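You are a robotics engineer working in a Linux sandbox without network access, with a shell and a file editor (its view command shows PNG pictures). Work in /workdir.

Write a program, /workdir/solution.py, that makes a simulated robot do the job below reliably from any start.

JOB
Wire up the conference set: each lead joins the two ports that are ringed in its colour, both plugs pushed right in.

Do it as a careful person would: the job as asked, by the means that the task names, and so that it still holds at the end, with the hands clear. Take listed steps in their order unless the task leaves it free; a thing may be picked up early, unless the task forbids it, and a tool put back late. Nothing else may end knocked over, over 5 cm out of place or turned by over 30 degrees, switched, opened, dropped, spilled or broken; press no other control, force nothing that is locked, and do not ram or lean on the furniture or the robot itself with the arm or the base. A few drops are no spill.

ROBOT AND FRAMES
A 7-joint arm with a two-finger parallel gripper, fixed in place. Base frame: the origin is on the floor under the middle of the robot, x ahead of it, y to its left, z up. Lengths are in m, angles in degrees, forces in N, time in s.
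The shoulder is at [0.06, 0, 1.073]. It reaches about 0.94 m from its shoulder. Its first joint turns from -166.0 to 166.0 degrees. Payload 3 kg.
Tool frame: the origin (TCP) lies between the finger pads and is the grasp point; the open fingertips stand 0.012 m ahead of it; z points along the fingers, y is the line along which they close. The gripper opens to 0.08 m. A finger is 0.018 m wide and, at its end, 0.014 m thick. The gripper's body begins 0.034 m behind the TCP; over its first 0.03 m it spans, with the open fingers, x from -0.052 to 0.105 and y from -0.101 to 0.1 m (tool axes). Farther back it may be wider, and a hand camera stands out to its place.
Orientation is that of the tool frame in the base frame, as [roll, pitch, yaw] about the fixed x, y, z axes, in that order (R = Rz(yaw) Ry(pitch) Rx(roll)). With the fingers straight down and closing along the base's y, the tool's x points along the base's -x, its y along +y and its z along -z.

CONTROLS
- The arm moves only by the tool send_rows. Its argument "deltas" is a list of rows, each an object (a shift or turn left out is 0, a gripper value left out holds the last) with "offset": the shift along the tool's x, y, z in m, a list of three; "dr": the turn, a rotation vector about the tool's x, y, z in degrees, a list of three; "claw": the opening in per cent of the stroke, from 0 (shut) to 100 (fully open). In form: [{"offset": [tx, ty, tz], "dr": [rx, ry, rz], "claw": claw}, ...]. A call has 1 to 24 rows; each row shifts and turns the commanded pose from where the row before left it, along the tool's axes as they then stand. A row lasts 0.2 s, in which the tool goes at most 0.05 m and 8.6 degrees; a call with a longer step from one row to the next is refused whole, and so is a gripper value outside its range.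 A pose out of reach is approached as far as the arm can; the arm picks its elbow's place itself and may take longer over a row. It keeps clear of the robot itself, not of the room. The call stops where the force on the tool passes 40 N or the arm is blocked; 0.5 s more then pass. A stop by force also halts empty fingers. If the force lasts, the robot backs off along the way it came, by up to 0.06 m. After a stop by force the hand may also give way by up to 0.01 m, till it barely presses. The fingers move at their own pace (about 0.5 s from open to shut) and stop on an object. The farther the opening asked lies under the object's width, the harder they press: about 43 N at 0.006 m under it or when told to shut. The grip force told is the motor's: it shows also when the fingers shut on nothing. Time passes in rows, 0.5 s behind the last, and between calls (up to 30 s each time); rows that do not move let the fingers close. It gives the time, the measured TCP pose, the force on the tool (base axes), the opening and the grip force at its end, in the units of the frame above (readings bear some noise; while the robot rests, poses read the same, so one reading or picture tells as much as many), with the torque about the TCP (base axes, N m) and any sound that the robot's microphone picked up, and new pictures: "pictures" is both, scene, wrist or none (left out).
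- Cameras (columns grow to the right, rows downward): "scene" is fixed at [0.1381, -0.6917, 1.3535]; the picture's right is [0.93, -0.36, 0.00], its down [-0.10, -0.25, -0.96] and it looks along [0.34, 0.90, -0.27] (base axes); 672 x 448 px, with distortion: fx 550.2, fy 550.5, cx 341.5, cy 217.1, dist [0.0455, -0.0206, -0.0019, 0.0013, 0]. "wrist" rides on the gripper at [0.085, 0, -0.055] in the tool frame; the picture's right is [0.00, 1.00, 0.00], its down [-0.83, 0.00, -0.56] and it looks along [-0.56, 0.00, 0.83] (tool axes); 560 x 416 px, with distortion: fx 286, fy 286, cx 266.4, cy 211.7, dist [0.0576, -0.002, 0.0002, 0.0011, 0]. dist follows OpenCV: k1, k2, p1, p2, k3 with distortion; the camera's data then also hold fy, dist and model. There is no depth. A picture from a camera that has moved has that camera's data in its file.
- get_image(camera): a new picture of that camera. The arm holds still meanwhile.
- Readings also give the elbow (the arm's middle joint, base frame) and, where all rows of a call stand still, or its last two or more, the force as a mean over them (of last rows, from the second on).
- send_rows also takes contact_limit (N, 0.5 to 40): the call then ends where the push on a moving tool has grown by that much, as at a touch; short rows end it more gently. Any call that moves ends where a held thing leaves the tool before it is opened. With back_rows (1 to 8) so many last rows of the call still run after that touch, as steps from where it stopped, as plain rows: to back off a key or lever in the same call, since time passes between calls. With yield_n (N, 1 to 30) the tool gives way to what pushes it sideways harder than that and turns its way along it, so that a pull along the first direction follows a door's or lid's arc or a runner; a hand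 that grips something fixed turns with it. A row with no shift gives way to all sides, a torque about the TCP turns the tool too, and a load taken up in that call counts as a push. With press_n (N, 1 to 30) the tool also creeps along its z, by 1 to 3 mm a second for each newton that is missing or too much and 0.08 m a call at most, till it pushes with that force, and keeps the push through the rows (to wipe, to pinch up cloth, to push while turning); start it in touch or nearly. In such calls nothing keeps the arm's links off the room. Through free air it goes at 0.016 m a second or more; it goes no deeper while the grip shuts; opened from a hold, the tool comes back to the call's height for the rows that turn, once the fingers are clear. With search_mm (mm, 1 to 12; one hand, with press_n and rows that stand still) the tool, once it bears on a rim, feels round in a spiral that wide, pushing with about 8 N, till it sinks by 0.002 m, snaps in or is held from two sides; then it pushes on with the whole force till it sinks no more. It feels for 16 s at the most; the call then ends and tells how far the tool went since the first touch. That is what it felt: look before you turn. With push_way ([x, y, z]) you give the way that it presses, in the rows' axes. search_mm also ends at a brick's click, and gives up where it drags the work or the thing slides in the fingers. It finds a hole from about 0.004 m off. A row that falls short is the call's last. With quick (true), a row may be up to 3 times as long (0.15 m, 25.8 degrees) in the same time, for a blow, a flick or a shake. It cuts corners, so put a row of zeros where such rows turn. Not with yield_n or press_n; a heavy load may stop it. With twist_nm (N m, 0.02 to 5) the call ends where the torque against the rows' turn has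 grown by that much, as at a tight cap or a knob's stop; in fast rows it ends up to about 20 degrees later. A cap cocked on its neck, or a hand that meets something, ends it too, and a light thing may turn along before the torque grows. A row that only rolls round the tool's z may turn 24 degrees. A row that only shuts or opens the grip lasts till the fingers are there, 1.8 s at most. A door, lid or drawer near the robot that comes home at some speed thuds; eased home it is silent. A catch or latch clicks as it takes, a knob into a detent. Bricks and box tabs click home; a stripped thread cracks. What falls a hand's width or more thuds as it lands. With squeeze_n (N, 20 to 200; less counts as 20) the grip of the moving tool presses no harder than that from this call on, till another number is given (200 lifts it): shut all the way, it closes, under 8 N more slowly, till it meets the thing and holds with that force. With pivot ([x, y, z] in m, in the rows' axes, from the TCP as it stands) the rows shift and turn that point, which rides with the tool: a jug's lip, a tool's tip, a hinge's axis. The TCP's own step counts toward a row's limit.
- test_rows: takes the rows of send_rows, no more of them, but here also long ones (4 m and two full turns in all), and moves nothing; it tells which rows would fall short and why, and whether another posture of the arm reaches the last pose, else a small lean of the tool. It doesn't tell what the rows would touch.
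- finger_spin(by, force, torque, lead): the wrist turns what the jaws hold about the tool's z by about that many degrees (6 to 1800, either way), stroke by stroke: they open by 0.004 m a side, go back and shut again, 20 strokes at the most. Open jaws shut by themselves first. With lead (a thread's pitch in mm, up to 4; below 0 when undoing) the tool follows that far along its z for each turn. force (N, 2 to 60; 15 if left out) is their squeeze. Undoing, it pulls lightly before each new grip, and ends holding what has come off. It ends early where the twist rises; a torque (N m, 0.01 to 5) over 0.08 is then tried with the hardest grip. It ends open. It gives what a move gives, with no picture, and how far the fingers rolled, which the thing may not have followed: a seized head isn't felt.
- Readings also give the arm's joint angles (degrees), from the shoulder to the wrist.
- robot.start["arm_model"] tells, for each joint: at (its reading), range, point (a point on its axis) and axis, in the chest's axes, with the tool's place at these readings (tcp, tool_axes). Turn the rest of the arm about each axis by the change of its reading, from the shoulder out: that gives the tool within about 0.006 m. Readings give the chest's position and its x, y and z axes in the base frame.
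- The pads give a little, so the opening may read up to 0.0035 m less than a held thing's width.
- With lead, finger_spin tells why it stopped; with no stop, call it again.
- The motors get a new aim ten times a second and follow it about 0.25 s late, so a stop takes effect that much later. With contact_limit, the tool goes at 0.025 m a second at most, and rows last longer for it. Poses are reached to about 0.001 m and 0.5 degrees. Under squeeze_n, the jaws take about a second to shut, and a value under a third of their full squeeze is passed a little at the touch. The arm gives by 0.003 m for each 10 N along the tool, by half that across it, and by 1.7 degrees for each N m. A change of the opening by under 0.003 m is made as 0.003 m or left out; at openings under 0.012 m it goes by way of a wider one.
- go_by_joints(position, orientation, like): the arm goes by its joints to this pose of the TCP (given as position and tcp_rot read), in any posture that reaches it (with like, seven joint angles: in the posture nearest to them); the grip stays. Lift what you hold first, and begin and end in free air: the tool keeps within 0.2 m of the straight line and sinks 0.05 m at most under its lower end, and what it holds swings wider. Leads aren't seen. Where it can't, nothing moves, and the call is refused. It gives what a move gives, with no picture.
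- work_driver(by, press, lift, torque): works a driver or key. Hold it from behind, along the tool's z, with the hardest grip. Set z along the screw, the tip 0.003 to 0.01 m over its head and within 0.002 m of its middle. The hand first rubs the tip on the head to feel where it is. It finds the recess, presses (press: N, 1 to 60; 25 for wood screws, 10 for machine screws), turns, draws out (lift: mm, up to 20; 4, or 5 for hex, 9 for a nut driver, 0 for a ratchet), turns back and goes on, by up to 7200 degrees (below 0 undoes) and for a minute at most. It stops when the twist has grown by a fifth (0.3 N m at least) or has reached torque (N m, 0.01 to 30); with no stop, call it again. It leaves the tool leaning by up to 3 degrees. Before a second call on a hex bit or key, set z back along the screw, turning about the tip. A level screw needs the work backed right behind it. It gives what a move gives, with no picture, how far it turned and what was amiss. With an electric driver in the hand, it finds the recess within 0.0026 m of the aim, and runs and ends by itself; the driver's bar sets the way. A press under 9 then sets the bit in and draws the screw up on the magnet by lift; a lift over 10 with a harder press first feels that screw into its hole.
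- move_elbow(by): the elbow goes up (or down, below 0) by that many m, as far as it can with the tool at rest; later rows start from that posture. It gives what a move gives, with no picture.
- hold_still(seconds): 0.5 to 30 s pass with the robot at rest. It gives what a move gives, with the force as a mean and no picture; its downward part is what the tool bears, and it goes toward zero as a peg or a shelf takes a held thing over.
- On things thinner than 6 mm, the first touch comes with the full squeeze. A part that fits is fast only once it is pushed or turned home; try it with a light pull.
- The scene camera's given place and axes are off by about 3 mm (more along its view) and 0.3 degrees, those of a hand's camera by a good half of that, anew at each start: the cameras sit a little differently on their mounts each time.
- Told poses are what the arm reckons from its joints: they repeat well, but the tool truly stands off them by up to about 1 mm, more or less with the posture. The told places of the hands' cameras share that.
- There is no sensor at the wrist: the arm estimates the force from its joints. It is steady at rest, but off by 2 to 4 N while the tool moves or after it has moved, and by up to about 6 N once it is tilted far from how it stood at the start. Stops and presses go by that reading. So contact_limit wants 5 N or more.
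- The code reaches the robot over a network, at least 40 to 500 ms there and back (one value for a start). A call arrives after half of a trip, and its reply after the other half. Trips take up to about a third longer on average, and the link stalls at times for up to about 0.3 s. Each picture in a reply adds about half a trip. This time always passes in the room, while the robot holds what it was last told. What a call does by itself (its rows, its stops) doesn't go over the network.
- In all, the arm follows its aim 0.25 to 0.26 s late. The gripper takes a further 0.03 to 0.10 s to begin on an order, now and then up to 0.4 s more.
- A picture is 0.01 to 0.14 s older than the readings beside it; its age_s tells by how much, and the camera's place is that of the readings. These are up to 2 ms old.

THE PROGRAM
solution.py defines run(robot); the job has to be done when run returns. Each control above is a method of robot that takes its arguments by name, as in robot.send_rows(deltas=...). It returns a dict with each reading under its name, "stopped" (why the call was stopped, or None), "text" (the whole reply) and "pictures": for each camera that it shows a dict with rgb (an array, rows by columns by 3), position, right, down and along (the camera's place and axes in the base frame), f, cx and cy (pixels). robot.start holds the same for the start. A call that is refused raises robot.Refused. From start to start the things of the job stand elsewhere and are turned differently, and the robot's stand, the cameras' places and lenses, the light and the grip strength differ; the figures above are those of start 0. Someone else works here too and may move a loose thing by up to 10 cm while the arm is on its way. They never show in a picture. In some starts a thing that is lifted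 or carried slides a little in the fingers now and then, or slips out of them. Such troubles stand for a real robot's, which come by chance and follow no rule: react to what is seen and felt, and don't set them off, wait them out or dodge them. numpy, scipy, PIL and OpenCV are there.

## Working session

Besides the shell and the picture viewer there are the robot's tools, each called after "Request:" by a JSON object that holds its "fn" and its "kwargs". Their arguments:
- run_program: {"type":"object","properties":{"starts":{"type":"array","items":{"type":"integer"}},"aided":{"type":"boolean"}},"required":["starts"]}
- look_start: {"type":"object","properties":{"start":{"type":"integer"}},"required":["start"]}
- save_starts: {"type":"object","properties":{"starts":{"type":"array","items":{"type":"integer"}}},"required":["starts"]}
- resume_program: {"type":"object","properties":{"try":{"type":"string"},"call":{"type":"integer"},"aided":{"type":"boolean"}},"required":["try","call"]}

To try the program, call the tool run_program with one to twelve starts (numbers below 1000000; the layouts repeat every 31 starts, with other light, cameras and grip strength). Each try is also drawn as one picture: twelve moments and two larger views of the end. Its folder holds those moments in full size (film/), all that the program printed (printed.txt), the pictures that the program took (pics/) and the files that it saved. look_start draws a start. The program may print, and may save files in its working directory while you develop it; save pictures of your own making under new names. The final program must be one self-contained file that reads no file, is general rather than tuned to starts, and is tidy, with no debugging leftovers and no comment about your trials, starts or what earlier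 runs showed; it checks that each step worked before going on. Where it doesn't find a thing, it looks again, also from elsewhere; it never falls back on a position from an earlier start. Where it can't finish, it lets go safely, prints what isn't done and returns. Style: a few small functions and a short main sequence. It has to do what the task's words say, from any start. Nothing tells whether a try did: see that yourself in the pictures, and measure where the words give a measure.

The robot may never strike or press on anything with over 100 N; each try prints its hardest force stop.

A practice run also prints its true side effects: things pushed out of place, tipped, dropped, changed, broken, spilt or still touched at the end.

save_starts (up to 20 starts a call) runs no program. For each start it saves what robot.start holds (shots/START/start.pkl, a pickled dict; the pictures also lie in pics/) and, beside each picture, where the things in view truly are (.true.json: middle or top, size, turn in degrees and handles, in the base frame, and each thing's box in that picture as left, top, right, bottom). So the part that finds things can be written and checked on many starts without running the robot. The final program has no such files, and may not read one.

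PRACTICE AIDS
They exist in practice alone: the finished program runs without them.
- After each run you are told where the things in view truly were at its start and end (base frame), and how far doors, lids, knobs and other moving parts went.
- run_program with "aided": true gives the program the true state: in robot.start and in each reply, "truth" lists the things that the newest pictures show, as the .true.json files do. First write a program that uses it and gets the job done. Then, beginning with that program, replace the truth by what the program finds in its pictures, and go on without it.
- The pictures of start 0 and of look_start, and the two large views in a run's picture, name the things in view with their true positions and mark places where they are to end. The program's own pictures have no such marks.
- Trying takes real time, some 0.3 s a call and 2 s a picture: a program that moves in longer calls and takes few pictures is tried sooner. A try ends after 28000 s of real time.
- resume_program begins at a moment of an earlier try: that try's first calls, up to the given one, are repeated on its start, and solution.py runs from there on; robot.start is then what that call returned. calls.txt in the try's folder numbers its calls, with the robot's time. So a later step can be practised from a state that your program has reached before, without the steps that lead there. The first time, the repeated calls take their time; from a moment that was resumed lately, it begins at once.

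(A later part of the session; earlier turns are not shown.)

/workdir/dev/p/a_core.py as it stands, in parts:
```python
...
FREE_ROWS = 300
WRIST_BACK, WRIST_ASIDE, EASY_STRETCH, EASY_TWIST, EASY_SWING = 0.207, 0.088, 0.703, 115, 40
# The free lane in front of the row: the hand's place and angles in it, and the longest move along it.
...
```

```bash
cd /workdir; cat dev/p/b_ports.py
```

```text
# ---------------------------------------------------------------- the ports

@dataclass
class Sighting:
    """A ring in one picture: the rays through its two rims and a rough place from its size."""
    colour: str
    view: View
    rims: list
    centre: np.ndarray
    distance: float


@dataclass(eq=False)
class Port:
    colour: str
    centre: np.ndarray
    on_hub: bool = False
    angles: tuple = (10, 0, 0)
    hold: float = 0.018
    filled: bool = False

    def __str__(self):
        return f"the {self.colour} port of {'the hub' if self.on_hub else 'its device'}"


def sight_rings(view):
    found = []
    for colour, label in LABELS.items():
        own = (view.labels == label).astype(np.uint8)
        contours, tree = cv2.findContours(own, cv2.RETR_CCOMP, cv2.CHAIN_APPROX_NONE)
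        for index, inner in enumerate(contours):
            if tree[0, index, 3] < 0 or len(inner) < 16:
                continue
            outer = contours[tree[0, index, 3]]
            (middle, size, _), area = cv2.fitEllipse(outer), cv2.contourArea(outer)
            if (1.3 * cv2.contourArea(inner) < area < 4 * cv2.contourArea(inner)
                    and abs(np.pi / 4 * size[0] * size[1] / area - 1) < 0.04
                    and norm(np.subtract(middle, cv2.fitEllipse(inner)[0])) < 0.08 * size[1]):
                rims = [view.rays(rim[np.linspace(0, len(rim) - 1, 32).astype(int)]) for rim in (outer, inner)]
                distance = sum(RING_RADII) / sum(norm(rim[:, None] - rim).max() / 2 for rim in rims)
                centre = view.told_origin + distance * view.rays(middle)[0] @ view.told_axes
                found.append(Sighting(colour, view, rims, centre, distance))
    return found


def rough_row(hand, sightings):
    """Lays the row's frame along the line that most rings lie on; tells whether there is one."""
    centres = np.array([s.centre for s in sightings]).reshape(-1, 3)
    ranges = np.array([s.distance for s in sightings])
    best = np.zeros(len(centres), bool)
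    for a, b in itertools.combinations(centres, 2):
        if norm(b - a) > 0.12 and abs(b[2] - a[2]) < 0.04:
            on_line = norm(np.cross(centres - a, (b - a) / norm(b - a))) < 0.01 + 0.06 * ranges
            best = on_line if on_line.sum() > best.sum() else best
    if best.sum() < 3:
        return False
    middle = np.average(centres[best], 0, ranges[best] ** -2)
    normal = np.linalg.svd((centres[best] - middle)[:, :2] / ranges[best, None])[2][1]
    normal *= np.sign(normal @ middle[:2])
    hand.origin = middle - PORT_HEIGHT * UP
    hand.axes = turned([0, 0, np.degrees(np.arctan2(-normal[0], normal[1]))])
    return True


def find_row(hand):
    """Finds the row in the first pictures, or else by looking round from further back."""
    sightings = [s for picture in hand.robot.start['pictures'].values() for s in sight_rings(View(picture))]
    back = hand.position - 0.1 * hand.position * [1, 1, 0] / norm(hand.position[:2])
    for yaw in (0, 40, 80, -40, -80):
        if rough_row(hand, sightings):
            return True
        hand.follow([(back, [10, 0, yaw])])
        sightings += sight_rings(hand.look())
    return rough_row(hand, sightings)


def group_rings(hand, sightings):
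    """Sorts the sightings by ring, and keeps the two rings of each colour that were seen most."""
    groups = []
    for colour in KINDS:
        own = []
        for s in sorted((s for s in sightings if s.colour == colour), key=lambda s: s.distance):
            if norm(((s.centre - hand.origin) @ hand.axes - PORT_HEIGHT * UP)[1:]) < 0.03 + 0.1 * s.distance:
                same = [group for group in own if norm(group[0].centre - s.centre) < 0.07]
                same[0].append(s) if same else own.append([s])
        groups += sorted(own, key=len)[-2:]
    return groups


def adjust_row(hand, groups):
    """Fits the row's frame, the rings and the camera's mount to all rims seen; gives the ports."""
    entries = [(number, s) for number, group in enumerate(groups) for s in group]
    ring = np.array([number for number, _ in entries])
    origins = (np.array([s.view.told_origin for _, s in entries]) - hand.origin) @ hand.axes
    axes = np.array([s.view.told_axes for _, s in entries]) @ hand.axes
    rims = np.array([s.rims for _, s in entries])

    def misfit(x):
        mount, (yaw, offset, blur), centres = x[:6], x[6:9], x[9:].reshape(-1, 3)
        frame = turned([0, 0, yaw])
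        eyes = ((origins + mount[:3] @ axes) @ frame - offset * AHEAD - centres[ring])[:, None, None]
        ways = rims @ (Rotation.from_rotvec(mount[3:]).as_matrix().T @ axes @ frame)[:, None]
        reach = -eyes[..., 1] / ways[..., 1]
        radii = norm(eyes + ways * reach[..., None])
        rim_error = (radii - np.array(RING_RADII)[:, None]) / reach - np.array([[blur], [-blur]])
        return np.r_[rim_error.ravel() / 0.008, mount[:3] / 0.002, mount[3:] / 0.003, centres[:, 1] / 0.0005]

    guess = (np.array([group[0].centre for group in groups]) - hand.origin) @ hand.axes * [1, 0, 1]
    x = least_squares(misfit, np.r_[hand.mount, 0, 0, 0, guess.ravel()], loss='soft_l1', x_scale='jac').x
    centres = x[9:].reshape(-1, 3)
    lift = (np.median(centres[:, 2]) - PORT_HEIGHT) * UP
    hand.mount, hand.axes = x[:6], hand.axes @ turned([0, 0, x[6]])
    hand.origin = hand.origin + hand.axes @ (x[7] * AHEAD + lift)
    return [Port(group[0].colour, centre - lift) for group, centre in zip(groups, centres)]


def sweep_rings(hand):
    """Looks along the row both ways, and again from nearer by, till all rings are seen."""
    sightings = []
    for back, height, stride in ((0.28, 0.17, 0.2), (0.22, 0.14, 0.1)):
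        for way in (1, -1):
            for x in way * np.arange(stride / 2, 1, stride):
                sightings += sight_rings(hand.look_from(np.array([x, -back, height]), 20))
                groups = group_rings(hand, sightings)
                if len(groups) == 2 * len(KINDS):
                    return sightings
                ends = [way * (group[0].centre - hand.origin) @ hand.axes[:, 0] for group in groups]
                if way * x > max(ends, default=0.3):
                    break
    return sightings


def choose_approach(hand, port, ports):
    """Leans the hand back as far as the device's height and the arm's reach ask for."""
    beside = [other for other in ports if other is not port and norm(other.centre - port.centre) < 0.07]
    port.on_hub = bool(beside)
    least, port.hold = (10, 0.018) if port.on_hub else TALL_DEVICES.get(port.colour, (10, 0.018))
    inward = np.sign(hand.shoulder[0] - port.centre[0])
    options = [(tilt, 0, 0) for tilt in (10, 16, 22, 27) if tilt >= least]
    if KINDS[port.colour].round_tip:
        options += [(27, inward * roll, 0) for roll in (8, 16, 22, 28)]
    seated = port.centre + [0, -0.015, 0.01]
    port.angles = next((angles for angles in options if hand.reaches(seated, angles)), options[-1])


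def measure_ports(hand):
    """Finds all ports, then measures each from close by with the hand as it will plug it."""
    sightings = sweep_rings(hand)
    if len(group_rings(hand, sightings)) < 3:
        return []
    ports = adjust_row(hand, group_rings(hand, sightings))
    close_views = {}
    for port in sorted(ports, key=lambda port: port.centre[0]):
        choose_approach(hand, port, ports)
        hand.visit(port.centre + turned([0, port.angles[1], 0]) @ [0, -0.05, 0.027], port.angles, 0.07, opening=STROKE)
        close_views[port] = hand.look()
        sightings += sight_rings(close_views[port])
    hub = np.median([port.centre[0] for port in ports])
    for yaw in (-45, 45):
        sightings += sight_rings(hand.look_from(hub * RIGHT + turned([0, 0, yaw]) @ [0, -0.27, 0.17], 12, yaw))
    for roll in (35, -35):
        hand.visit(hub * RIGHT + PORT_HEIGHT * UP + turned([0, roll, 0]) @ [0, -0.1, 0.075], [15, roll, 0])
        sightings += sight_rings(hand.look())
    groups = group_rings(hand, sightings)
    measured = adjust_row(hand, groups)
    for port, group in zip(measured, groups):
        choose_approach(hand, port, measured)
        close = [s for s in group for old, view in close_views.items()
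                 if s.view is view and old.colour == port.colour and abs(old.centre[0] - port.centre[0]) < 0.03]
        if close:
            view = close[0].view.place(hand.origin, hand.axes, hand.mount)
            rims = [view.on_plane(rim, 1, port.centre[1])[:, ::2] for rim in close[0].rims]
            port.centre[::2] = least_squares(
                lambda centre: np.concatenate([norm(rim - centre) - radius for rim, radius in zip(rims, RING_RADII)]),
                port.centre[::2]).x
    hand.left_bound = min(port.centre[0] for port in measured) - ROOM_BESIDE_ROW
    return measured
```

```bash
cd /workdir; cat dev/p/c_leads.py
```

```text
# ---------------------------------------------------------------- the leads

@dataclass
class Plug:
    """A plug's body: its middle, and its axes (across, towards the tip, up) as columns."""
    colour: str
    centre: np.ndarray
    axes: np.ndarray
    match: float = 0.0
    misfit: float = np.inf

    @property
    def kind(self):
        return KINDS[self.colour]

    @property
    def front(self):
        return self.centre + PLUG_LENGTH / 2 * self.axes[:, 1]

    def own(self, points):
        return (points - self.centre) @ self.axes

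    def moved(self, by):
        return Plug(self.colour, self.centre + by, self.axes)

    def rested(self):
        """The plug laid flat on the top, unless it clearly lies on something."""
        if self.centre[2] > PLUG_HEIGHT / 2 + 0.0013:
            return self
        return Plug(self.colour, np.r_[self.centre[:2], PLUG_HEIGHT / 2], turned([0, 0, angles_of(self.axes)[2]]))

    def balls(self):
        """The plug filled with balls: rows of x, y, z, radius."""
        side, end = self.kind.width / 2 - 0.0025, PLUG_LENGTH / 2
        body = [(x, y, z, 0.0025) for x in (-side, 0, side) for y in np.linspace(0.0025 - end, end - 0.0025, 6)
                for z in (-0.004, 0.004)]
        boot = [(0, -end - 0.003, 0, 0.0036), (0, -end - 0.008, 0, 0.003)]
        tip = [(x, end + y * (self.kind.tip - 0.002), 0, 0.0025)
               for x in (0.004 - side, side - 0.004) for y in (0.5, 1)]
        balls = np.array(body + boot + tip)
        return np.c_[self.centre + balls[:, :3] @ self.axes.T, balls[:, 3]]

    def shapes(self):
        """Corner points of the body, the boot and the tip, each a convex shape."""
        half = np.array([self.kind.width - 0.0004, PLUG_LENGTH, PLUG_HEIGHT]) / 2
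        signs = np.array(list(itertools.product((-1, 1), repeat=3)))
        ways = np.array(list(itertools.product((0., 1.), repeat=3))[1:])
        body = np.concatenate([signs * (half + EDGE_RADIUS * (way / norm(way) - 1)) for way in ways])
        around = np.array([[np.cos(a), 0, np.sin(a)] for a in np.arange(8) * np.pi / 4])
        boot = np.r_[0.004 * around - half[1] * AHEAD, 0.0024 * around - (half[1] + BOOT_LENGTH + 0.002) * AHEAD]
        tip = signs * [half[0] - 0.003, self.kind.tip / 2, 0.004] + (half[1] + self.kind.tip / 2) * AHEAD
        return [self.centre + shape @ self.axes.T for shape in (body, boot, tip)]


def inside(view, corners, pixels):
    """How many pixels deep each pixel lies in the outline of a convex shape."""
    points = view.project(corners)
    outline = points[cv2.convexHull(points.astype(np.float32), returnPoints=False)[:, 0]]
    edges = np.roll(outline, -1, 0) - outline
    normals = edges[:, ::-1] * [-1, 1] / (norm(edges)[:, None] + 1e-9)
    return (normals @ pixels.T - (normals * outline).sum(1)[:, None]).min(0)


def fit_plug(views, guess, slack, with_boot=True):
    """Moves a plug till its outline fits its colour in the views.

    slack is how unsure the guess is: across, along and up in m, then pitch and yaw in degrees.
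    """
    patches = []
    for view in views:
        spots = view.project(np.concatenate(guess.shapes()[:2]))
        low = np.maximum(spots.min(0).astype(int) - 12, 0)
        high = np.minimum(spots.max(0).astype(int) + 13, view.labels.shape[::-1])
        if (high - low > 24).all():
            rows, columns = np.mgrid[low[1]:high[1], low[0]:high[0]].reshape(2, -1)
            told = ~view.covered(LABELS[guess.colour])[rows, columns]
            patches.append((view, np.c_[columns, rows][told].astype(float), view.labels[rows, columns][told] > 0))
    if not patches:
        return Plug(guess.colour, guess.centre, guess.axes)

    def moved(x):
        x = x * slack
        return Plug(guess.colour, guess.centre + guess.axes @ x[:3], guess.axes @ turned([x[3], 0, x[4]]))

    def covers(x, softness):
        shapes = moved(x).shapes()[:1 + with_boot]
        return [0.5 + 0.5 * np.tanh(np.max([inside(view, shape, pixels) for shape in shapes], 0) / softness)
                for view, pixels, _ in patches]

    def misfit(x, softness):
        return np.concatenate([0.7 * (cover - own) for cover, (_, _, own) in zip(covers(x, softness), patches)] + [x])

    x = np.zeros(5)
    for softness in (4.0, 1.3):
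        x = least_squares(misfit, x, args=(softness,), method='lm', ftol=1e-4, xtol=1e-3, max_nfev=120).x
    plug = moved(x)
    plug.match = np.mean([cover @ own / (cover.sum() + 1) for cover, (_, _, own) in zip(covers(x, 0.5), patches)])
    plug.misfit = (misfit(x, 1.3) ** 2).sum()
    return plug


def lead_balls(views, x):
    """Balls around x that fit inside one colour in all views: rows of x, y, z, radius, label."""
    xs, ys = x + np.arange(-0.13, 0.13, 0.0015), np.arange(-0.245, 0.03, 0.0015)
    zs = np.r_[np.arange(0.0005, 0.016, 0.001), np.arange(0.017, 0.058, 0.002)]
    grid = np.stack(np.meshgrid(xs, ys, zs, indexing='ij'), -1).reshape(-1, len(zs), 3).astype(np.float32)
    pixels = [view.project(grid).astype(np.float32) for view in views]
    seen = [((spots > 0) & (spots < [views[0].labels.shape[1] - 1, FREE_ROWS])).all(-1) for spots in pixels]
    depths = [view.depth(grid).astype(np.float32) for view in views]
    on_face = (grid[..., 1] > -0.015) & (grid[..., 2] > 0.02)
    balls = []
    for label in LABELS.values():
        sizes = np.array([cv2.remap(view.thickness(label), spots, None, cv2.INTER_LINEAR) * depth
                          for view, spots, depth in zip(views, pixels, depths)])
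        told = np.array(seen)
        for view, spots, shown in zip(views, pixels, told):
            covered = view.covered(label).astype(np.uint8)
            shown[:, :3] &= cv2.remap(covered, spots[:, :3].copy(), None, cv2.INTER_NEAREST) == 0
        own = np.where(told, sizes, 1).min(0) * ((told.sum(0) > 1) & ~on_face)
        level = (own - 0.01 * zs * (own > 0)).argmax(1)
        size = own[np.arange(len(own)), level]
        largest = ndimage.maximum_filter(size.reshape(len(xs), -1), 5).ravel()
        column = np.flatnonzero((size > 0.001) & (size > 0.85 * largest))
        balls.append(np.c_[grid[column, level[column]], size[column], np.full(len(column), label)])
    return np.concatenate(balls)


def find_plugs(views, balls, colour):
    """Fits a plug, whichever way round it fits better, to each thick place of that colour."""
    own = balls[balls[:, 4] == LABELS[colour]]
    thick = own[(own[:, 3] > 0.0036) & (own[:, 2] < 0.026) & (own[:, 1] < 0.025)]
    found = []
    while len(thick) > 3:
        blob = norm(thick[:, :3] - thick[thick[:, 3].argmax(), :3]) < 0.028
        centre = np.average(thick[blob, :3], 0, thick[blob, 3] ** 4)
        thick = thick[~blob]
        near = own[norm(own[:, :3] - centre) < 0.035]
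        way = np.linalg.svd((near[:, :2] - centre[:2]) * (near[:, 2:3] < 0.02), full_matrices=False)[2][0]
        yaw = np.degrees(np.arctan2(-way[0], way[1]))
        centre[2] = np.clip(centre[2], PLUG_HEIGHT / 2, 0.012)
        fits = [fit_plug(views, Plug(colour, centre, turned([0, 0, yaw + flip])), [0.006, 0.008, 0.002, 3, 20])
                for flip in (0, 180)]
        best = min(fits, key=lambda plug: plug.misfit)
        if best.match > 0.75 and all(norm(best.centre - other.centre) > 0.012 for other in found):
            found.append(best.rested())
    return found


class Patch:
    """A stretch of the top, seen from three sides: its loose plugs, and its cables as balls."""

    def __init__(self, hand, place, glance):
        camera = np.array([place[0], min(-0.16, place[1] - 0.015), 0.19])
        self.views = [glance] + [hand.look_from(camera + aside * RIGHT, -8) for aside in (-0.06, 0.06)]
        balls = lead_balls(self.views, place[0])
        self.plugs = [plug for colour in KINDS for plug in find_plugs(self.views, balls, colour)]
        for plug in self.plugs:
            hidden = balls[:, 4] == LABELS[plug.colour]
            for view in self.views:
                spots = view.project(balls[:, :3])
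                hidden &= np.maximum(*(inside(view, shape, spots) for shape in plug.shapes()[:2])) > -2
            balls = balls[~hidden]
        balls[balls[:, 3] < 0.0032, 3] = CABLE_RADIUS
        balls[balls[:, 2] < 0.0042, 2] = CABLE_RADIUS
        self.cables = balls

    def lead(self, plug, length):
        """The plug and that much of its cable, as balls."""
        near = (self.cables[:, 4] == LABELS[plug.colour]) & (norm(self.cables[:, :3] - plug.centre) < length)
        return np.r_[plug.balls(), self.cables[near, :4]]

    def lying_on(self, plug):
        """The loose plugs that would be lifted along with this one."""
        found = []
        for other in self.plugs:
            gaps = self.lead(other, 0.1)[:, None, :3] - self.lead(plug, 0.14)[:, :3]
            crossing = norm(gaps[..., :2]) < 0.0035
            if other.colour != plug.colour and crossing.any() and gaps[crossing, 2].mean() > 0.001:
                found.append(other)
        return found
```

```bash
cd /workdir; cat dev/p/d_act.py
```

```text
# ---------------------------------------------------------------- planning

@dataclass
class Surroundings:
    """What stands round a plug, as balls: other plugs, seated plugs and cables.

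    tethers holds the two ends and the cable of each lead that is plugged in at both ends.
    """
    plugs: np.ndarray
    seated: np.ndarray
    cables: np.ndarray
    tethers: list


@dataclass
class Grasp:
    cost: float
    position: np.ndarray
    angles: np.ndarray
    opening: float
    held: Plug


@dataclass
class Nudge:
    """A stroke of the fingers: down at a place, then along the top."""
    cost: float
    position: np.ndarray
    angles: tuple
    stroke: np.ndarray
    pressing: bool = False
    opening: float = 0
    blocked: bool = False


def seated_plug(port):
    return Plug(port.colour, port.centre - PLUG_LENGTH / 2 * AHEAD, turned([0, port.angles[1], 0]))


def surroundings(patch, plug, ports):
    behind = plug.own(patch.cables[:, :3])
    own_cable = ((patch.cables[:, 4] == LABELS[plug.colour]) & (np.abs(behind[:, 0]) < 0.012)
                 & (-0.055 < behind[:, 1]) & (behind[:, 1] < 0.03))
    others = patch.cables[~own_cable, :4]
    thick = (others[:, 3] > 0.004) & (others[:, 2] < 0.016)
    tethers = [(np.array([a.centre, b.centre])[:, :2] - [0, PLUG_LENGTH + BOOT_LENGTH],
                patch.cables[patch.cables[:, 4] == LABELS[a.colour], :2])
               for a, b in itertools.combinations(ports, 2) if a.colour == b.colour and a.filled and b.filled]
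    return Surroundings(np.concatenate([others[thick]] + [other.balls() for other in patch.plugs if other is not plug]),
                        np.concatenate([others[:0]] + [seated_plug(port).balls() for port in ports if port.filled]),
                        others[~thick], tethers)


def overlap(balls, position, rotation, low, high):
    """How deep the deepest ball reaches into a box given in the tool's axes; below 0 if none does."""
    if not len(balls):
        return -1.0
    points = (balls[:, :3] - position) @ rotation
    beyond = np.maximum(low - points, points - high)
    return (balls[:, 3] - norm(np.maximum(beyond, 0)) - np.minimum(beyond.max(1), 0)).max()


def cable_cost(cables, position, rotation, box, deepest):
    """How deep cables reach into the box, counted up to a limit."""
    return np.clip(overlap(cables, position, rotation, *box), 0, deepest)


def hand_is_clear(position, rotation, around, floor=0.008):
    corners = position + HAND_CORNERS @ rotation.T
    solids = np.r_[around.plugs, around.seated]
    return (corners[:, 1].max() < -0.003 and corners[:, 2].min() > floor
            and all(overlap(solids, position, rotation, *box) < 0 for box in HAND_BOXES))


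def grasp_pose(plug, tilt, hold, heel, roll):
    """The tool's pose that holds the plug that far behind its front, with the fingers' heel that high on it."""
    rise = heel - PLUG_HEIGHT / 2 - (attitude([tilt, 0, 0]) @ FINGER_HEEL)[2]
    offset = np.array([0, PLUG_LENGTH / 2 - hold - rise * np.tan(np.radians(tilt)), rise])
    axes = plug.axes @ turned([0, roll, 0])
    level = attitude([tilt, 0, 0])
    return plug.centre + axes @ offset, axes @ level, Plug(plug.colour, -offset @ level, level.T)


def plan_grasp(hand, plug, port, around, cable_weight=1.0):
    """The grasp that best keeps other leads out from under and between the fingers, or None."""
    best = None
    wall_side = -np.sign(plug.axes[1, 0])
    holds = [port.hold] if port.hold > 0.02 else [port.hold, port.hold - 0.005, port.hold + 0.005]
    tilts = sorted({port.angles[0], max(port.angles[0], 22)})
    for tilt, hold, heel, roll in itertools.product(tilts, holds, (0.0015, 0.003, 0.0045), (0, 4, 8)):
        position, rotation, held = grasp_pose(plug, tilt, hold, heel, wall_side * roll)
        angles = angles_of(rotation @ FACING)
        base = (0.04 * (tilt - tilts[0]) + 40 * abs(hold - port.hold) + 60 * heel + 0.04 * roll
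                + 0.04 * max(0, hand.twist(position, angles) - EASY_TWIST))
        if ((best and base > best.cost) or not hand.reaches(position, angles)
                or not hand_is_clear(position, rotation, around)):
            continue
        for play in (0.006, 0.004, 0.0025):
            inner = plug.kind.width / 2 + play
            gap = np.array([[-0.009, -inner, -0.06], [0.009, inner, 0.012]])
            fingers = gap + FINGER_THICKNESS * np.array([[0, -1, 0], [0, 1, 0]])
            lowest = min((position + rotation @ [0.009, side, 0.012])[2] for side in fingers[:, 1])
            blocked = overlap(np.r_[around.plugs, around.seated], position, rotation, *fingers)
            if lowest < 0.001 or blocked > -0.001:
                continue
            cost = (base + 100 * (0.006 - play) + 400 * max(0, blocked + 0.004) + cable_weight * (
                1000 * np.clip(overlap(around.cables, position, rotation, *gap) + 0.0005, 0, 0.004)
                + 150 * cable_cost(around.cables, position, rotation, fingers, 0.008)))
            if not best or cost < best.cost:
                best = Grasp(cost, position, angles, 2 * inner, held)
    return best


def plan_hook(hand, patch, plug, around):
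    """Where the heel of the shut fingers can come down behind the plug, or else behind its cable."""
    cable = patch.cables[(patch.cables[:, 4] == LABELS[plug.colour]) & (patch.cables[:, 2] < 0.012), :4]
    cable = cable[plug.own(cable[:, :3])[:, 1] < -0.02]
    lead = np.r_[plug.balls(), cable]
    foreign = around.cables[np.isin(around.cables[:, :2].sum(1), lead[:, :2].sum(1), invert=True)]
    best = None
    for anchor in np.r_[plug.centre + np.arange(0.008, -0.03, -0.004)[:, None] * plug.axes[:, 1], cable[::4, :3]]:
        beside = lead[(np.abs(lead[:, 0] - anchor[0]) < 0.016) & (np.abs(lead[:, 1] - anchor[1]) < 0.035)]
        on_body = plug.own(anchor)[1] > -0.024
        for play, tilt in itertools.product((0.005, 0.0015), (20, 30)):
            heel = np.array([anchor[0], (beside[:, 1] + beside[:, 3]).max() + play, 0.005 if on_body else 0.0003])
            rotation = attitude([tilt, 0, 0])
            position = heel - rotation @ FINGER_HEEL
            if (heel[1] > (-0.041 if tilt == 20 else -0.026) or not hand.reaches(position, [tilt, 0, 0])
                    or overlap(around.plugs, position, rotation, *SHUT_FINGERS) > 0
                    or overlap(around.seated, position + LAST_DROP * UP, rotation, *SHUT_FINGERS * [1, 1.35, 1]) > 0
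                    or any(overlap(around.seated, position, rotation, *box) > 0.003 for box in HAND_BOXES)):
                continue
            cost = (25 * norm(anchor - plug.centre + 0.006 * plug.axes[:, 1]) + 60 * (0.005 - play) + 0.02 * (tilt - 20)
                    + (0 if on_body else 1.5) + 150 * cable_cost(foreign, position, rotation, SHUT_FINGERS, 0.008))
            if not best or cost < best.cost:
                lead_in = anchor[1] - heel[1] + (plug.kind.width / 2 + 0.002) * on_body
                best = Nudge(cost, position, (tilt, 0, 0), lead_in * AHEAD)
    return best


def plan_drag(hand, plug, around):
    """Where the flat of the shut fingers can press on the plug alone."""
    rotation, fingers = attitude([0, 0, 0]), SHUT_FINGERS + [0, 0, 0.0015]
    best = None
    for dx, dy in itertools.product((0, -0.007, 0.007, -0.014, 0.014), (0, -0.004, 0.004)):
        position = plug.centre + [dx, dy, PLUG_HEIGHT / 2 + FINGER_HEEL[2]]
        if (hand.reaches(position, [0, 0, 0]) and hand_is_clear(position, rotation, around)
                and overlap(around.plugs, position, rotation, *fingers) < 0):
            cost = (0.8 + 20 * abs(dx) + 50 * abs(dy)
                    + 300 * cable_cost(around.cables, position, rotation, fingers, 0.005))
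            if not best or cost < best.cost:
                best = Nudge(cost, position, (0, 0, 0), np.zeros(3), pressing=True)
    return best


def plan_peel(hand, patch, plug, around, futile):
    """Where the corner of one open finger gets behind a cable that lies along the row's foot, to draw it off."""
    cable = patch.cables[(patch.cables[:, 4] == LABELS[plug.colour]) & (patch.cables[:, 2] < 0.007), :3]
    at_foot = cable[(plug.own(cable)[:, 1] < -0.035) & (cable[:, 1] > -0.05)]
    reach = STROKE / 2 + FINGER_THICKNESS
    fingers = np.array([[-0.009, -reach, -0.06], [0.009, reach, 0.012]])
    stroke = -0.045 * AHEAD
    best = None
    for anchor, side in itertools.product(at_foot[::4], (1, -1)):
        behind = np.median(cable[norm(cable - anchor) < 0.008, 1]) + CABLE_RADIUS
        corner = np.array([anchor[0], min(behind + 0.003, -0.0175), -0.0007])
        angles = (38, 18 * side, 0)
        rotation = attitude(angles)
        position = corner - rotation @ (FINGER_HEEL - [0, side * reach, 0])
        places = position + np.linspace(0, 1, 4)[:, None] * stroke
        cost = (3 + 8 * norm(anchor - plug.centre) + 500 * (behind + 0.003 - corner[1])
                + 200 * strain(around, corner, stroke))
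        if (corner[1] > behind and (not best or cost < best.cost) and hand.reaches(position, angles)
                and not any(norm(old.position - position) < 0.02 for old in futile)
                and all(hand_is_clear(place, rotation, around, 0.005)
                        and overlap(around.seated, place, rotation, *fingers) < 0 for place in places)):
            best = Nudge(cost, position, angles, stroke, opening=STROKE)
    return best


def strain(around, start, stroke):
    """By how much a stroke of the fingers would overstretch a lead that is plugged in at both ends."""
    track = start[:2] + np.linspace(0, 1, 8)[:, None] * stroke[:2] - [0, 0.02]
    return max([0] + [norm(ends - track[-1]).sum() - norm(ends[0] - ends[1]) - LEAST_SLACK
                      for ends, cable in around.tethers if (norm(cable[:, None] - track) < 0.02).any()])


def plan_nudge(hand, patch, plug, port, around, futile=()):
    """The stroke that brings the plug towards where it can be grasped, or None. Futile strokes are avoided."""
    blocks = [np.r_[old.position, 0] for old in futile if old.blocked]
    barred = replace(around, plugs=np.vstack([around.plugs] + blocks))
    means = [nudge for nudge in (plan_hook(hand, patch, plug, barred), plan_drag(hand, plug, barred)) if nudge]
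    vain = [old.stroke for old in futile if not old.blocked]
    goals = {min(plug.centre[1], NEAR_ROW), -0.122, -0.137, -0.152, -0.167}
    best = None
    for dx, y in itertools.product(np.arange(-0.06, 0.061, 0.015), goals):
        shift = np.array([dx, y - plug.centre[1], 0])
        ways = [nudge for nudge in means if nudge.pressing or abs(dx) < -0.6 * shift[1]]
        if not ways or norm(shift) < 0.012:
            continue
        way = min(ways, key=lambda nudge: nudge.cost)
        stroke = way.stroke + shift * (1.1 if way.pressing else 1)
        cost = (way.cost + 8 * abs(shift[1]) + 16 * abs(dx) + 15 * max(0, -shift @ plug.axes[:, 1])
                + 200 * strain(around, way.position, stroke)
                + 3 * sum(old @ stroke > 0.6 * norm(old) * norm(stroke) for old in vain))
        if (best and cost > best.cost) or not hand.reaches(way.position + stroke, way.angles):
            continue
        half = np.array([plug.kind.width / 2 + 0.002, PLUG_LENGTH / 2 + plug.kind.tip, 0.01])
        shoved = max(overlap(around.plugs, plug.centre + part * shift, plug.axes, -half, half)
                     for part in np.linspace(0.2, 1, 7))
        grasp = plan_grasp(hand, plug.moved(shift), port, around, 0.2)
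        cost += 250 * np.clip(shoved, 0, 0.012) + (grasp.cost if grasp else 6)
        if not best or cost < best.cost:
            best = Nudge(cost, way.position, way.angles, stroke, way.pressing)
    return best or plan_peel(hand, patch, plug, around, futile)


# ---------------------------------------------------------------- handling

def make_nudge(hand, nudge):
    """Brings the fingers down along their own line and makes the stroke; notes if something blocks them."""
    angles, over = nudge.angles, nudge.position + LAST_DROP * UP
    start = hand.within_reach(over - 0.07 * attitude(angles)[:, 2], angles)
    if hand.travel(start, angles, opening=nudge.opening) and hand.follow([(over, angles)], 0.02, contact_limit=12):
        hand.follow([(nudge.position, angles)], 0.002, contact_limit=7)
    nudge.blocked = hand.position[2] > nudge.position[2] + 0.005
    if nudge.blocked:
        hand.follow([(start, angles)], 0.02, contact_limit=12)
        return
    hand.shift(nudge.stroke, 0.006, **({'press_n': 6} if nudge.pressing else {'contact_limit': 11}))
    free = hand.position + (0.007 if nudge.pressing else 0.003) * UP
    back = free - nudge.stroke * min(1, 0.025 / norm(nudge.stroke))
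    hand.follow([(free, angles), (back, angles)], 0.005, contact_limit=12)
    hand.rise(0.06, contact_limit=12)


def holds_plug(hand, colour):
    return -0.0035 < hand.reply['opening'] - KINDS[colour].width < 0.001


def take(hand, plug, grasp):
    """Shuts the fingers on the plug if it still lies there; tells whether it alone is between them."""
    along = attitude(grasp.angles)[:, 2]
    above = hand.within_reach(grasp.position + 0.07 * UP - 0.02 * along, grasp.angles)
    if not hand.travel(above, grasp.angles, opening=grasp.opening):
        return False
    seen = fit_plug([hand.look()], plug, [0.003, 0.003, 0.0002, 0.3, 3])
    if seen.match < 0.7 or norm(seen.centre - plug.centre) > 0.004:
        return False
    correction = (seen.centre - plug.centre) * [0.5, 0.5, 0]
    position = grasp.position + correction
    if hand.follow([(position - 0.02 * along, grasp.angles)], 0.02, contact_limit=12):
        hand.follow([(position, grasp.angles)], 0.003, contact_limit=8)
    if norm(hand.position - position) < 0.003:
        hand.grip(0)
        if holds_plug(hand, plug.colour):
            lean = np.degrees(np.arctan2(*(plug.axes[:, 2] @ hand.rotation)[::2]))
            centre = (plug.centre + correction - hand.position) @ hand.rotation * [1, 0, 1]
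            grasp.held = Plug(plug.colour, centre, turned([0, lean, 0]) @ FLAT_IN_HAND)
            return True
        hand.grip(grasp.opening)
    hand.rise(0.05)
    return False


def pose_at_port(held, port, offset):
    """The tool's pose that lines the held plug up with the port, its tip at that offset from the mouth."""
    rotation = seated_plug(port).axes @ held.axes.T
    return port.centre + offset - held.kind.tip * AHEAD - rotation @ held.front, angles_of(rotation @ FACING)


def body_outline(view, plug):
    """The pixels of a held plug's body, without its cable and with its shaded parts filled in."""
    corners = view.project(plug.shapes()[0]).round().astype(np.int32)
    expected = cv2.fillConvexPoly(np.zeros_like(view.labels), cv2.convexHull(corners), 1)
    body = cv2.dilate(expected, np.ones((61, 9), np.uint8)) & (view.labels == LABELS[plug.colour])
    band = np.ones((3, int(0.33 * np.ptp(corners[:, 0])) * 2 + 1), np.uint8)
    for operation, kernel in ((cv2.MORPH_OPEN, disc(2)), (cv2.MORPH_CLOSE, disc(3)), (cv2.MORPH_OPEN, band)):
        body = cv2.morphologyEx(body, operation, kernel)
    if body.any():
        cv2.fillConvexPoly(body, cv2.convexHull(cv2.findNonZero(body)), 1)
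    return cv2.dilate(body, disc(1))


def measure_held(hand, held):
    """Sees how the plug sits in the fingers; gives None if it is lost or far out.

    Its place across the fingers is taken as seen, since the camera shows the port shifted by as much.
    """
    position, rotation = hand.position, hand.rotation
    guess = Plug(held.colour, position + rotation @ held.centre, rotation @ held.axes)
    view = hand.look()
    view.labels = LABELS[held.colour] * body_outline(view, guess)
    seen = fit_plug([view], guess, [0.002, 1e-5, 0.002, 3, 0.2], with_boot=False)
    rise = guess.own(seen.front + held.kind.tip * seen.axes[:, 1])[2]
    pitch = angles_of(guess.axes.T @ seen.axes)[0]
    if seen.match < 0.8 or abs(pitch) > 7 or abs(rise) > 0.005:
        return None
    centre = (seen.centre - position) @ rotation
    centre[1] = np.clip(centre[1], -0.0013, 0.0013)
    if abs(rise) < 0.0012 and abs(pitch) < 3:
        return held.moved([0, centre[1], 0])
    return Plug(held.colour, centre, rotation.T @ seen.axes)


def push_in(hand, held, port, search_mm=2):
    """Enters the port, feeling for it if the tip meets the rim, and pushes; tells whether the plug snapped home.

    The hand sags a little at each stop, so it is lined up anew before each harder push.
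    """
    mouth, angles = pose_at_port(held, port, np.zeros(3))
    hand.sounds.discard('snap')
    hand.shift(0.01 * AHEAD, 0.0007, contact_limit=7)
    if hand.position[1] - mouth[1] < ENTERED:
        hand.send([{}] * 3, press_n=12, search_mm=search_mm, push_way=hand.rotation[1].tolist())
    for least_depth, give, step, force in PUSHES:
        depth = hand.position[1] - mouth[1]
        if 'snap' in hand.sounds or not least_depth < depth < held.kind.tip + 0.003:
            break
        line = mouth + np.clip(hand.position - mouth, -0.0007, 0.0007) * [1, 0, 1]
        hand.follow([(line + (depth - 0.0005) * AHEAD, angles)], 0.002)
        hand.follow([(line + (held.kind.tip + give) * AHEAD, angles)], step, contact_limit=force)
    return 'snap' in hand.sounds


def let_go(hand, held):
    hand.shift(-0.001 * AHEAD)
    hand.grip(held.kind.width + 0.012)
    hand.shift(np.array([0, -0.015, 0.05]))


def insert(hand, taken, port):
    """Carries the held plug to the port and plugs it in; tells whether it is home."""
    above = np.array([0, -0.025, 0.025])
    waiting = above + (0.034 + 0.0007 * abs(port.angles[1])) * np.sign(hand.shoulder[0] - port.centre[0]) * RIGHT
    if not hand.travel(*pose_at_port(taken, port, waiting), 0.08, 0.02, contact_limit=14):
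        return False
    for search_mm in (2, 3, 4):
        held = measure_held(hand, taken) or (taken if search_mm == 2 else None)
        if held is None or not holds_plug(hand, taken.colour):
            return False
        way = [pose_at_port(held, port, offset) for offset in (above, -0.018 * AHEAD, -0.01 * AHEAD)]
        lined_up = hand.follow(way, 0.01) and hand.follow([pose_at_port(held, port, -0.003 * AHEAD)], 0.0015)
        if lined_up and push_in(hand, held, port, search_mm):
            let_go(hand, held)
            return True
        hand.shift(-(held.kind.tip + 0.012) * AHEAD, 0.004)
        hand.follow([pose_at_port(taken, port, above), pose_at_port(taken, port, waiting)], 0.015)
    return False


def put_down(hand, grasp):
    """Lays whatever the fingers hold back where it was taken."""
    if hand.reply['opening'] > 0.002:
        hand.travel(grasp.position + 0.03 * UP, grasp.angles, 0.08, 0.02)
        hand.follow([(grasp.position + 0.003 * UP, grasp.angles)], 0.003, contact_limit=7)
    hand.grip(grasp.opening)
    hand.rise(0.05)


def see_seated(hand, port):
    """The plug that stands in the port, or None."""
    view = hand.look_from(port.centre + [0, -0.15, 0.15], 16, opening=STROKE)
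    circle = np.array([[np.cos(a), 0, np.sin(a)] for a in np.arange(24) * np.pi / 12])
    ring = [view.project(port.centre + radius * circle).round().astype(np.int32) for radius in RING_RADII]
    cv2.fillPoly(view.labels, ring, HIDDEN)
    cv2.polylines(view.labels, ring, True, HIDDEN, 3)
    plug = fit_plug([view], seated_plug(port), [0.001, 0.004, 0.0002, 1, 1])
    return plug if plug.match > 0.7 and plug.front[1] > -plug.kind.tip else None


def press_home(hand, plug, port):
    """Grips a plug that stands out of its port, and pushes it right in."""
    position, rotation, held = grasp_pose(plug, port.angles[0], port.hold, 0.0015, 0)
    angles = angles_of(rotation @ FACING)
    if not hand.travel(position + 0.025 * UP, angles, step=0.02, opening=plug.kind.width + 0.012):
        return
    if hand.follow([(position, angles)], 0.003, contact_limit=8):
        hand.grip(0)
        if holds_plug(hand, plug.colour):
            push_in(hand, held, port)
    let_go(hand, held)


def make_sure(hand, port):
    """Looks at the port and presses its plug home if it stands out; tells whether a plug is right in."""
    plug = see_seated(hand, port)
    if plug and plug.front[1] < -SEATED_GAP:
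        press_home(hand, plug, port)
        plug = see_seated(hand, port)
    return bool(plug) and plug.front[1] > -SEATED_GAP


# ---------------------------------------------------------------- the job

def spot_plugs(view):
    """Rough places of the loose plugs in one view, as (colour, place)."""
    spots = []
    for colour, label in LABELS.items():
        thickness = view.thickness(label)
        rows, columns = np.nonzero(thickness[:FREE_ROWS] > 0.008)
        places = view.on_plane(view.rays(np.c_[columns, rows]), 2, PLUG_HEIGHT / 2) if len(rows) else np.zeros((0, 3))
        radii = thickness[rows, columns] * view.depth(places)
        for i in np.argsort(-radii):
            if (0.005 < radii[i] < 0.016 and -0.225 < places[i, 1] < 0.02
                    and all(other != colour or norm(place - places[i]) > 0.04 for other, place in spots)):
                spots.append((colour, places[i]))
    return spots


class Job:
    """Keeps track of the ports and of where loose plugs were last seen."""

    def __init__(self, hand, ports):
        self.hand, self.ports, self.spots = hand, ports, []

    def glance(self, x):
        view = self.hand.glance(x)
        fresh = [(colour, place) for colour, place in spot_plugs(view) if abs(place[0] - x) < 0.2]
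        self.spots = fresh + [(colour, old) for colour, old in self.spots if abs(old[0] - x) > 0.13
                              and all(colour != other or norm(old - new) > 0.05 for other, new in fresh)]
        return view

    def places(self, colour):
        return [place for other, place in self.spots if other == colour]

    def mate(self, port):
        return next(other for other in self.ports if other.colour == port.colour and other is not port)

    def port_for(self, plug):
        """The free port at the plug's own end of its lead."""
        free = [port for port in self.ports if port.colour == plug.colour and not port.filled]
        return max(free, key=lambda port: port.centre[0] * plug.axes[0, 1], default=None)

    def locate(self, port):
        """Finds the loose plug that belongs to the port's end of its lead; gives it with its patch."""
        mate = self.mate(port)
        side = np.sign(port.centre[0] - mate.centre[0])
        xs = [other.centre[0] for other in self.ports]
        stations = sorted(np.arange(min(xs) - 0.2, max(xs) + 0.15, 0.19), key=lambda x: abs(x - port.centre[0]))
        tried = []
        for _ in range(12):
            known = [place for place in self.places(port.colour) if all(norm(place - old) > 0.04 for old in tried)]
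            if stations and (not known or len(known) + len(tried) + mate.filled < 2):
                self.glance(stations.pop(0))
            elif known:
                guess = max(known, key=lambda place: side * place[0])
                outermost = len(known) > 1 and not tried
                view = self.glance(guess[0])
                place = min(self.places(port.colour), key=lambda place: norm(place - guess), default=None)
                if place is not None and abs(place[0] - guess[0]) < 0.05:
                    patch = Patch(self.hand, place, view)
                    own = [plug for plug in patch.plugs if plug.colour == port.colour
                           and (self.port_for(plug) is port or outermost and abs(plug.axes[0, 1]) < 0.7)]
                    if own:
                        return min(own, key=lambda plug: norm(plug.centre - place)), patch
                    tried.append(place)
        return None, None

    def inspect(self):
        """Looks at every port to see whether its plug is right in."""
        self.hand.sounds.discard('pop')
        for port in sorted(self.ports, key=lambda port: port.centre[0], reverse=self.hand.position[0] > 0):
            port.filled = make_sure(self.hand, port)

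    def clear_front(self, port):
        """Draws other leads' plugs out from where this port's lead would shut them in."""
        middle = port.centre[0] + 0.03 * np.sign(self.mate(port).centre[0] - port.centre[0])
        for _ in range(3):
            view = self.glance(middle)
            close = [place for colour, place in self.spots if colour != port.colour and place[1] > NEAR_ROW + 0.007
                     and abs(place[0] - middle) < (0.09 if place[1] < -0.025 else 0.14)]
            if not close:
                return
            place = min(close, key=lambda place: place[1])
            patch = Patch(self.hand, place, view)
            plug = next((one for one in patch.plugs if norm(one.centre - place) < 0.02 and self.port_for(one)), None)
            if plug is None:
                return
            nudge = plan_nudge(self.hand, patch, plug, self.port_for(plug), surroundings(patch, plug, self.ports))
            if nudge is None or nudge.cost > 7:
                return
            make_nudge(self.hand, nudge)
            if nudge.blocked:
                return

    def connect(self, port, daring, waiting=()):
        """Tries to fill one port, first dealing with leads that lie on its plug or keep the hand from it."""
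        self.clear_front(port)
        limit, nudges = daring, []
        for _ in range(6):
            if 'pop' in self.hand.sounds:
                self.inspect()
            plug, patch = (None, None) if port.filled else self.locate(port)
            if plug is None:
                return
            upper = [other for other in map(self.port_for, patch.lying_on(plug)) if other and other not in waiting]
            around = surroundings(patch, plug, self.ports)
            grasp = None if upper else plan_grasp(self.hand, plug, port, around)
            if upper:
                waiting += (port, upper[0])
                self.connect(upper[0], daring, waiting)
            elif grasp is None or grasp.cost > limit:
                futile = [old for place, old in nudges if norm(place - plug.centre) < 0.005]
                nudge = plan_nudge(self.hand, patch, plug, port, around, futile)
                if nudge is None or nudge.cost > 4 + daring:
                    return
                make_nudge(self.hand, nudge)
                nudges.append((plug.centre, nudge))
                limit = daring
            elif take(self.hand, plug, grasp):
                port.filled = insert(self.hand, grasp.held, port)
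                self.spots = [spot for spot in self.spots if spot[0] != port.colour]
                if port.filled:
                    return
                put_down(self.hand, grasp)
            else:
                limit = min(limit, max(1, grasp.cost)) - 0.5


def paired(ports):
    """The ports whose mates were found too, in the order of work."""
    pairs = [port for port in ports if sum(other.colour == port.colour for other in ports) == 2]
    return sorted(pairs, key=lambda port: ORDER.index((port.colour, port.on_hub)))


def wire_up(job):
    """Fills the ports in rounds, each daring tighter grasps and ending with a look at every port."""
    for daring in (2.5, 4, 8, 8):
        for port in job.ports:
            if not port.filled:
                job.connect(port, daring)
        job.inspect()
        if all(port.filled for port in job.ports):
            return


def report(ports):
    for colour in KINDS:
        if all(port.colour != colour for port in ports):
            print(f'Not done: the two {colour} ports were not found.')
    for port in ports:
        if not port.filled:
            print(f'Not done: no plug is right in {port}.')


def run(robot):
    hand = Hand(robot)
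    ports = paired(measure_ports(hand)) if find_row(hand) else []
    if ports:
        try:
            wire_up(Job(hand, ports))
        except robot.Refused as refusal:
            print(f'Stopped, since a call was refused: {refusal}')
            hand.grip(min(STROKE, hand.reply['opening'] + 0.012))
        hand.travel(np.array([hand.position[0], -0.2, 0.2]), [10, 0, 0])
    report(ports)
```

```bash
cd /workdir; sed -i 's/0.207, 0.088, 0.703, 115, 40$/0.207, 0.088, 0.703, 115, 50/' dev/p/a_core.py; grep -n "EASY_SWING =" dev/p/a_core.py
cd dev/p; cat a_core.py b_ports.py c_leads.py d_act.py > /workdir/solution.py; cd /workdir; python -m py_compile solution.py && echo ok; python -m pyflakes solution.py 2>&1 | head; grep -nE "open\(|truth|imwrite|pickle|save" solution.py; wc -l solution.py; cp solution.py dev/final_a.py
python - <<'E'
import random
random.seed(20261228)
L=list(range(31)); random.shuffle(L)
ns=[31*random.randrange(200,30000)+k for k in L]
print(ns[:12],[n%31 for n in ns[:12]]); print(ns[12:24],[n%31 for n in ns[12:24]]); print(ns[24:],[n%31 for n in ns[24:]])
E
cat dev/sm.sh; ls runs 2>/dev/null | tail -3; ls
```

```text
67:WRIST_BACK, WRIST_ASIDE, EASY_STRETCH, EASY_TWIST, EASY_SWING = 0.207, 0.088, 0.703, 115, 50
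ok
python3.13: No module named pyflakes
1243 solution.py
[346805, 32908, 451227, 676243, 766746, 779031, 660962, 164729, 84943, 163623, 44667, 632445] [8, 17, 22, 9, 23, 1, 11, 26, 3, 5, 27, 14]
[138022, 569747, 153698, 802658, 102042, 222877, 576514, 183421, 283964, 596656, 50058, 284608] [10, 29, 0, 6, 21, 18, 7, 25, 4, 30, 24, 28]
[799970, 463315, 688047, 290055, 165215, 773772, 749996] [15, 20, 2, 19, 16, 12, 13]
#!/bin/sh
# summary of a batch
cd /workdir
for d in $(ls -d runs/$1_start* | sort -t t -k3 -n); do f=$d/log.txt
c() { grep -c "$1" $f; }
echo "${d#runs/} $(tail -n1 $f | cut -c5-32) nudge $(c 'nudge cost') clear $(c CLEAR) pickF $(c 'pick_up False') pushF $(c 'push_in False') NONE $(c 'held NONE') NF $(c 'NOT FOUND') resF $(c 'result.*False') FIRST $(c FIRST) carry $(c "14}.*stopped") pop $(c ' pop') CH $(c CHANGED) short $(c "TRAVEL SHORT") srch $(c search_mm) blk $(c BLOCKED) ref $(c REFUSED) left $(c 'left the tool') $(c 'result.*True')/10 $(grep -o 'CAPPED\|Traceback' $f) $(cat $d/printed.txt | grep -c 'Not done')"
done
026_start52495
026_start777
026_start8512
__pycache__
dev
pics
runs
shots
solution.py
start0
viz
```

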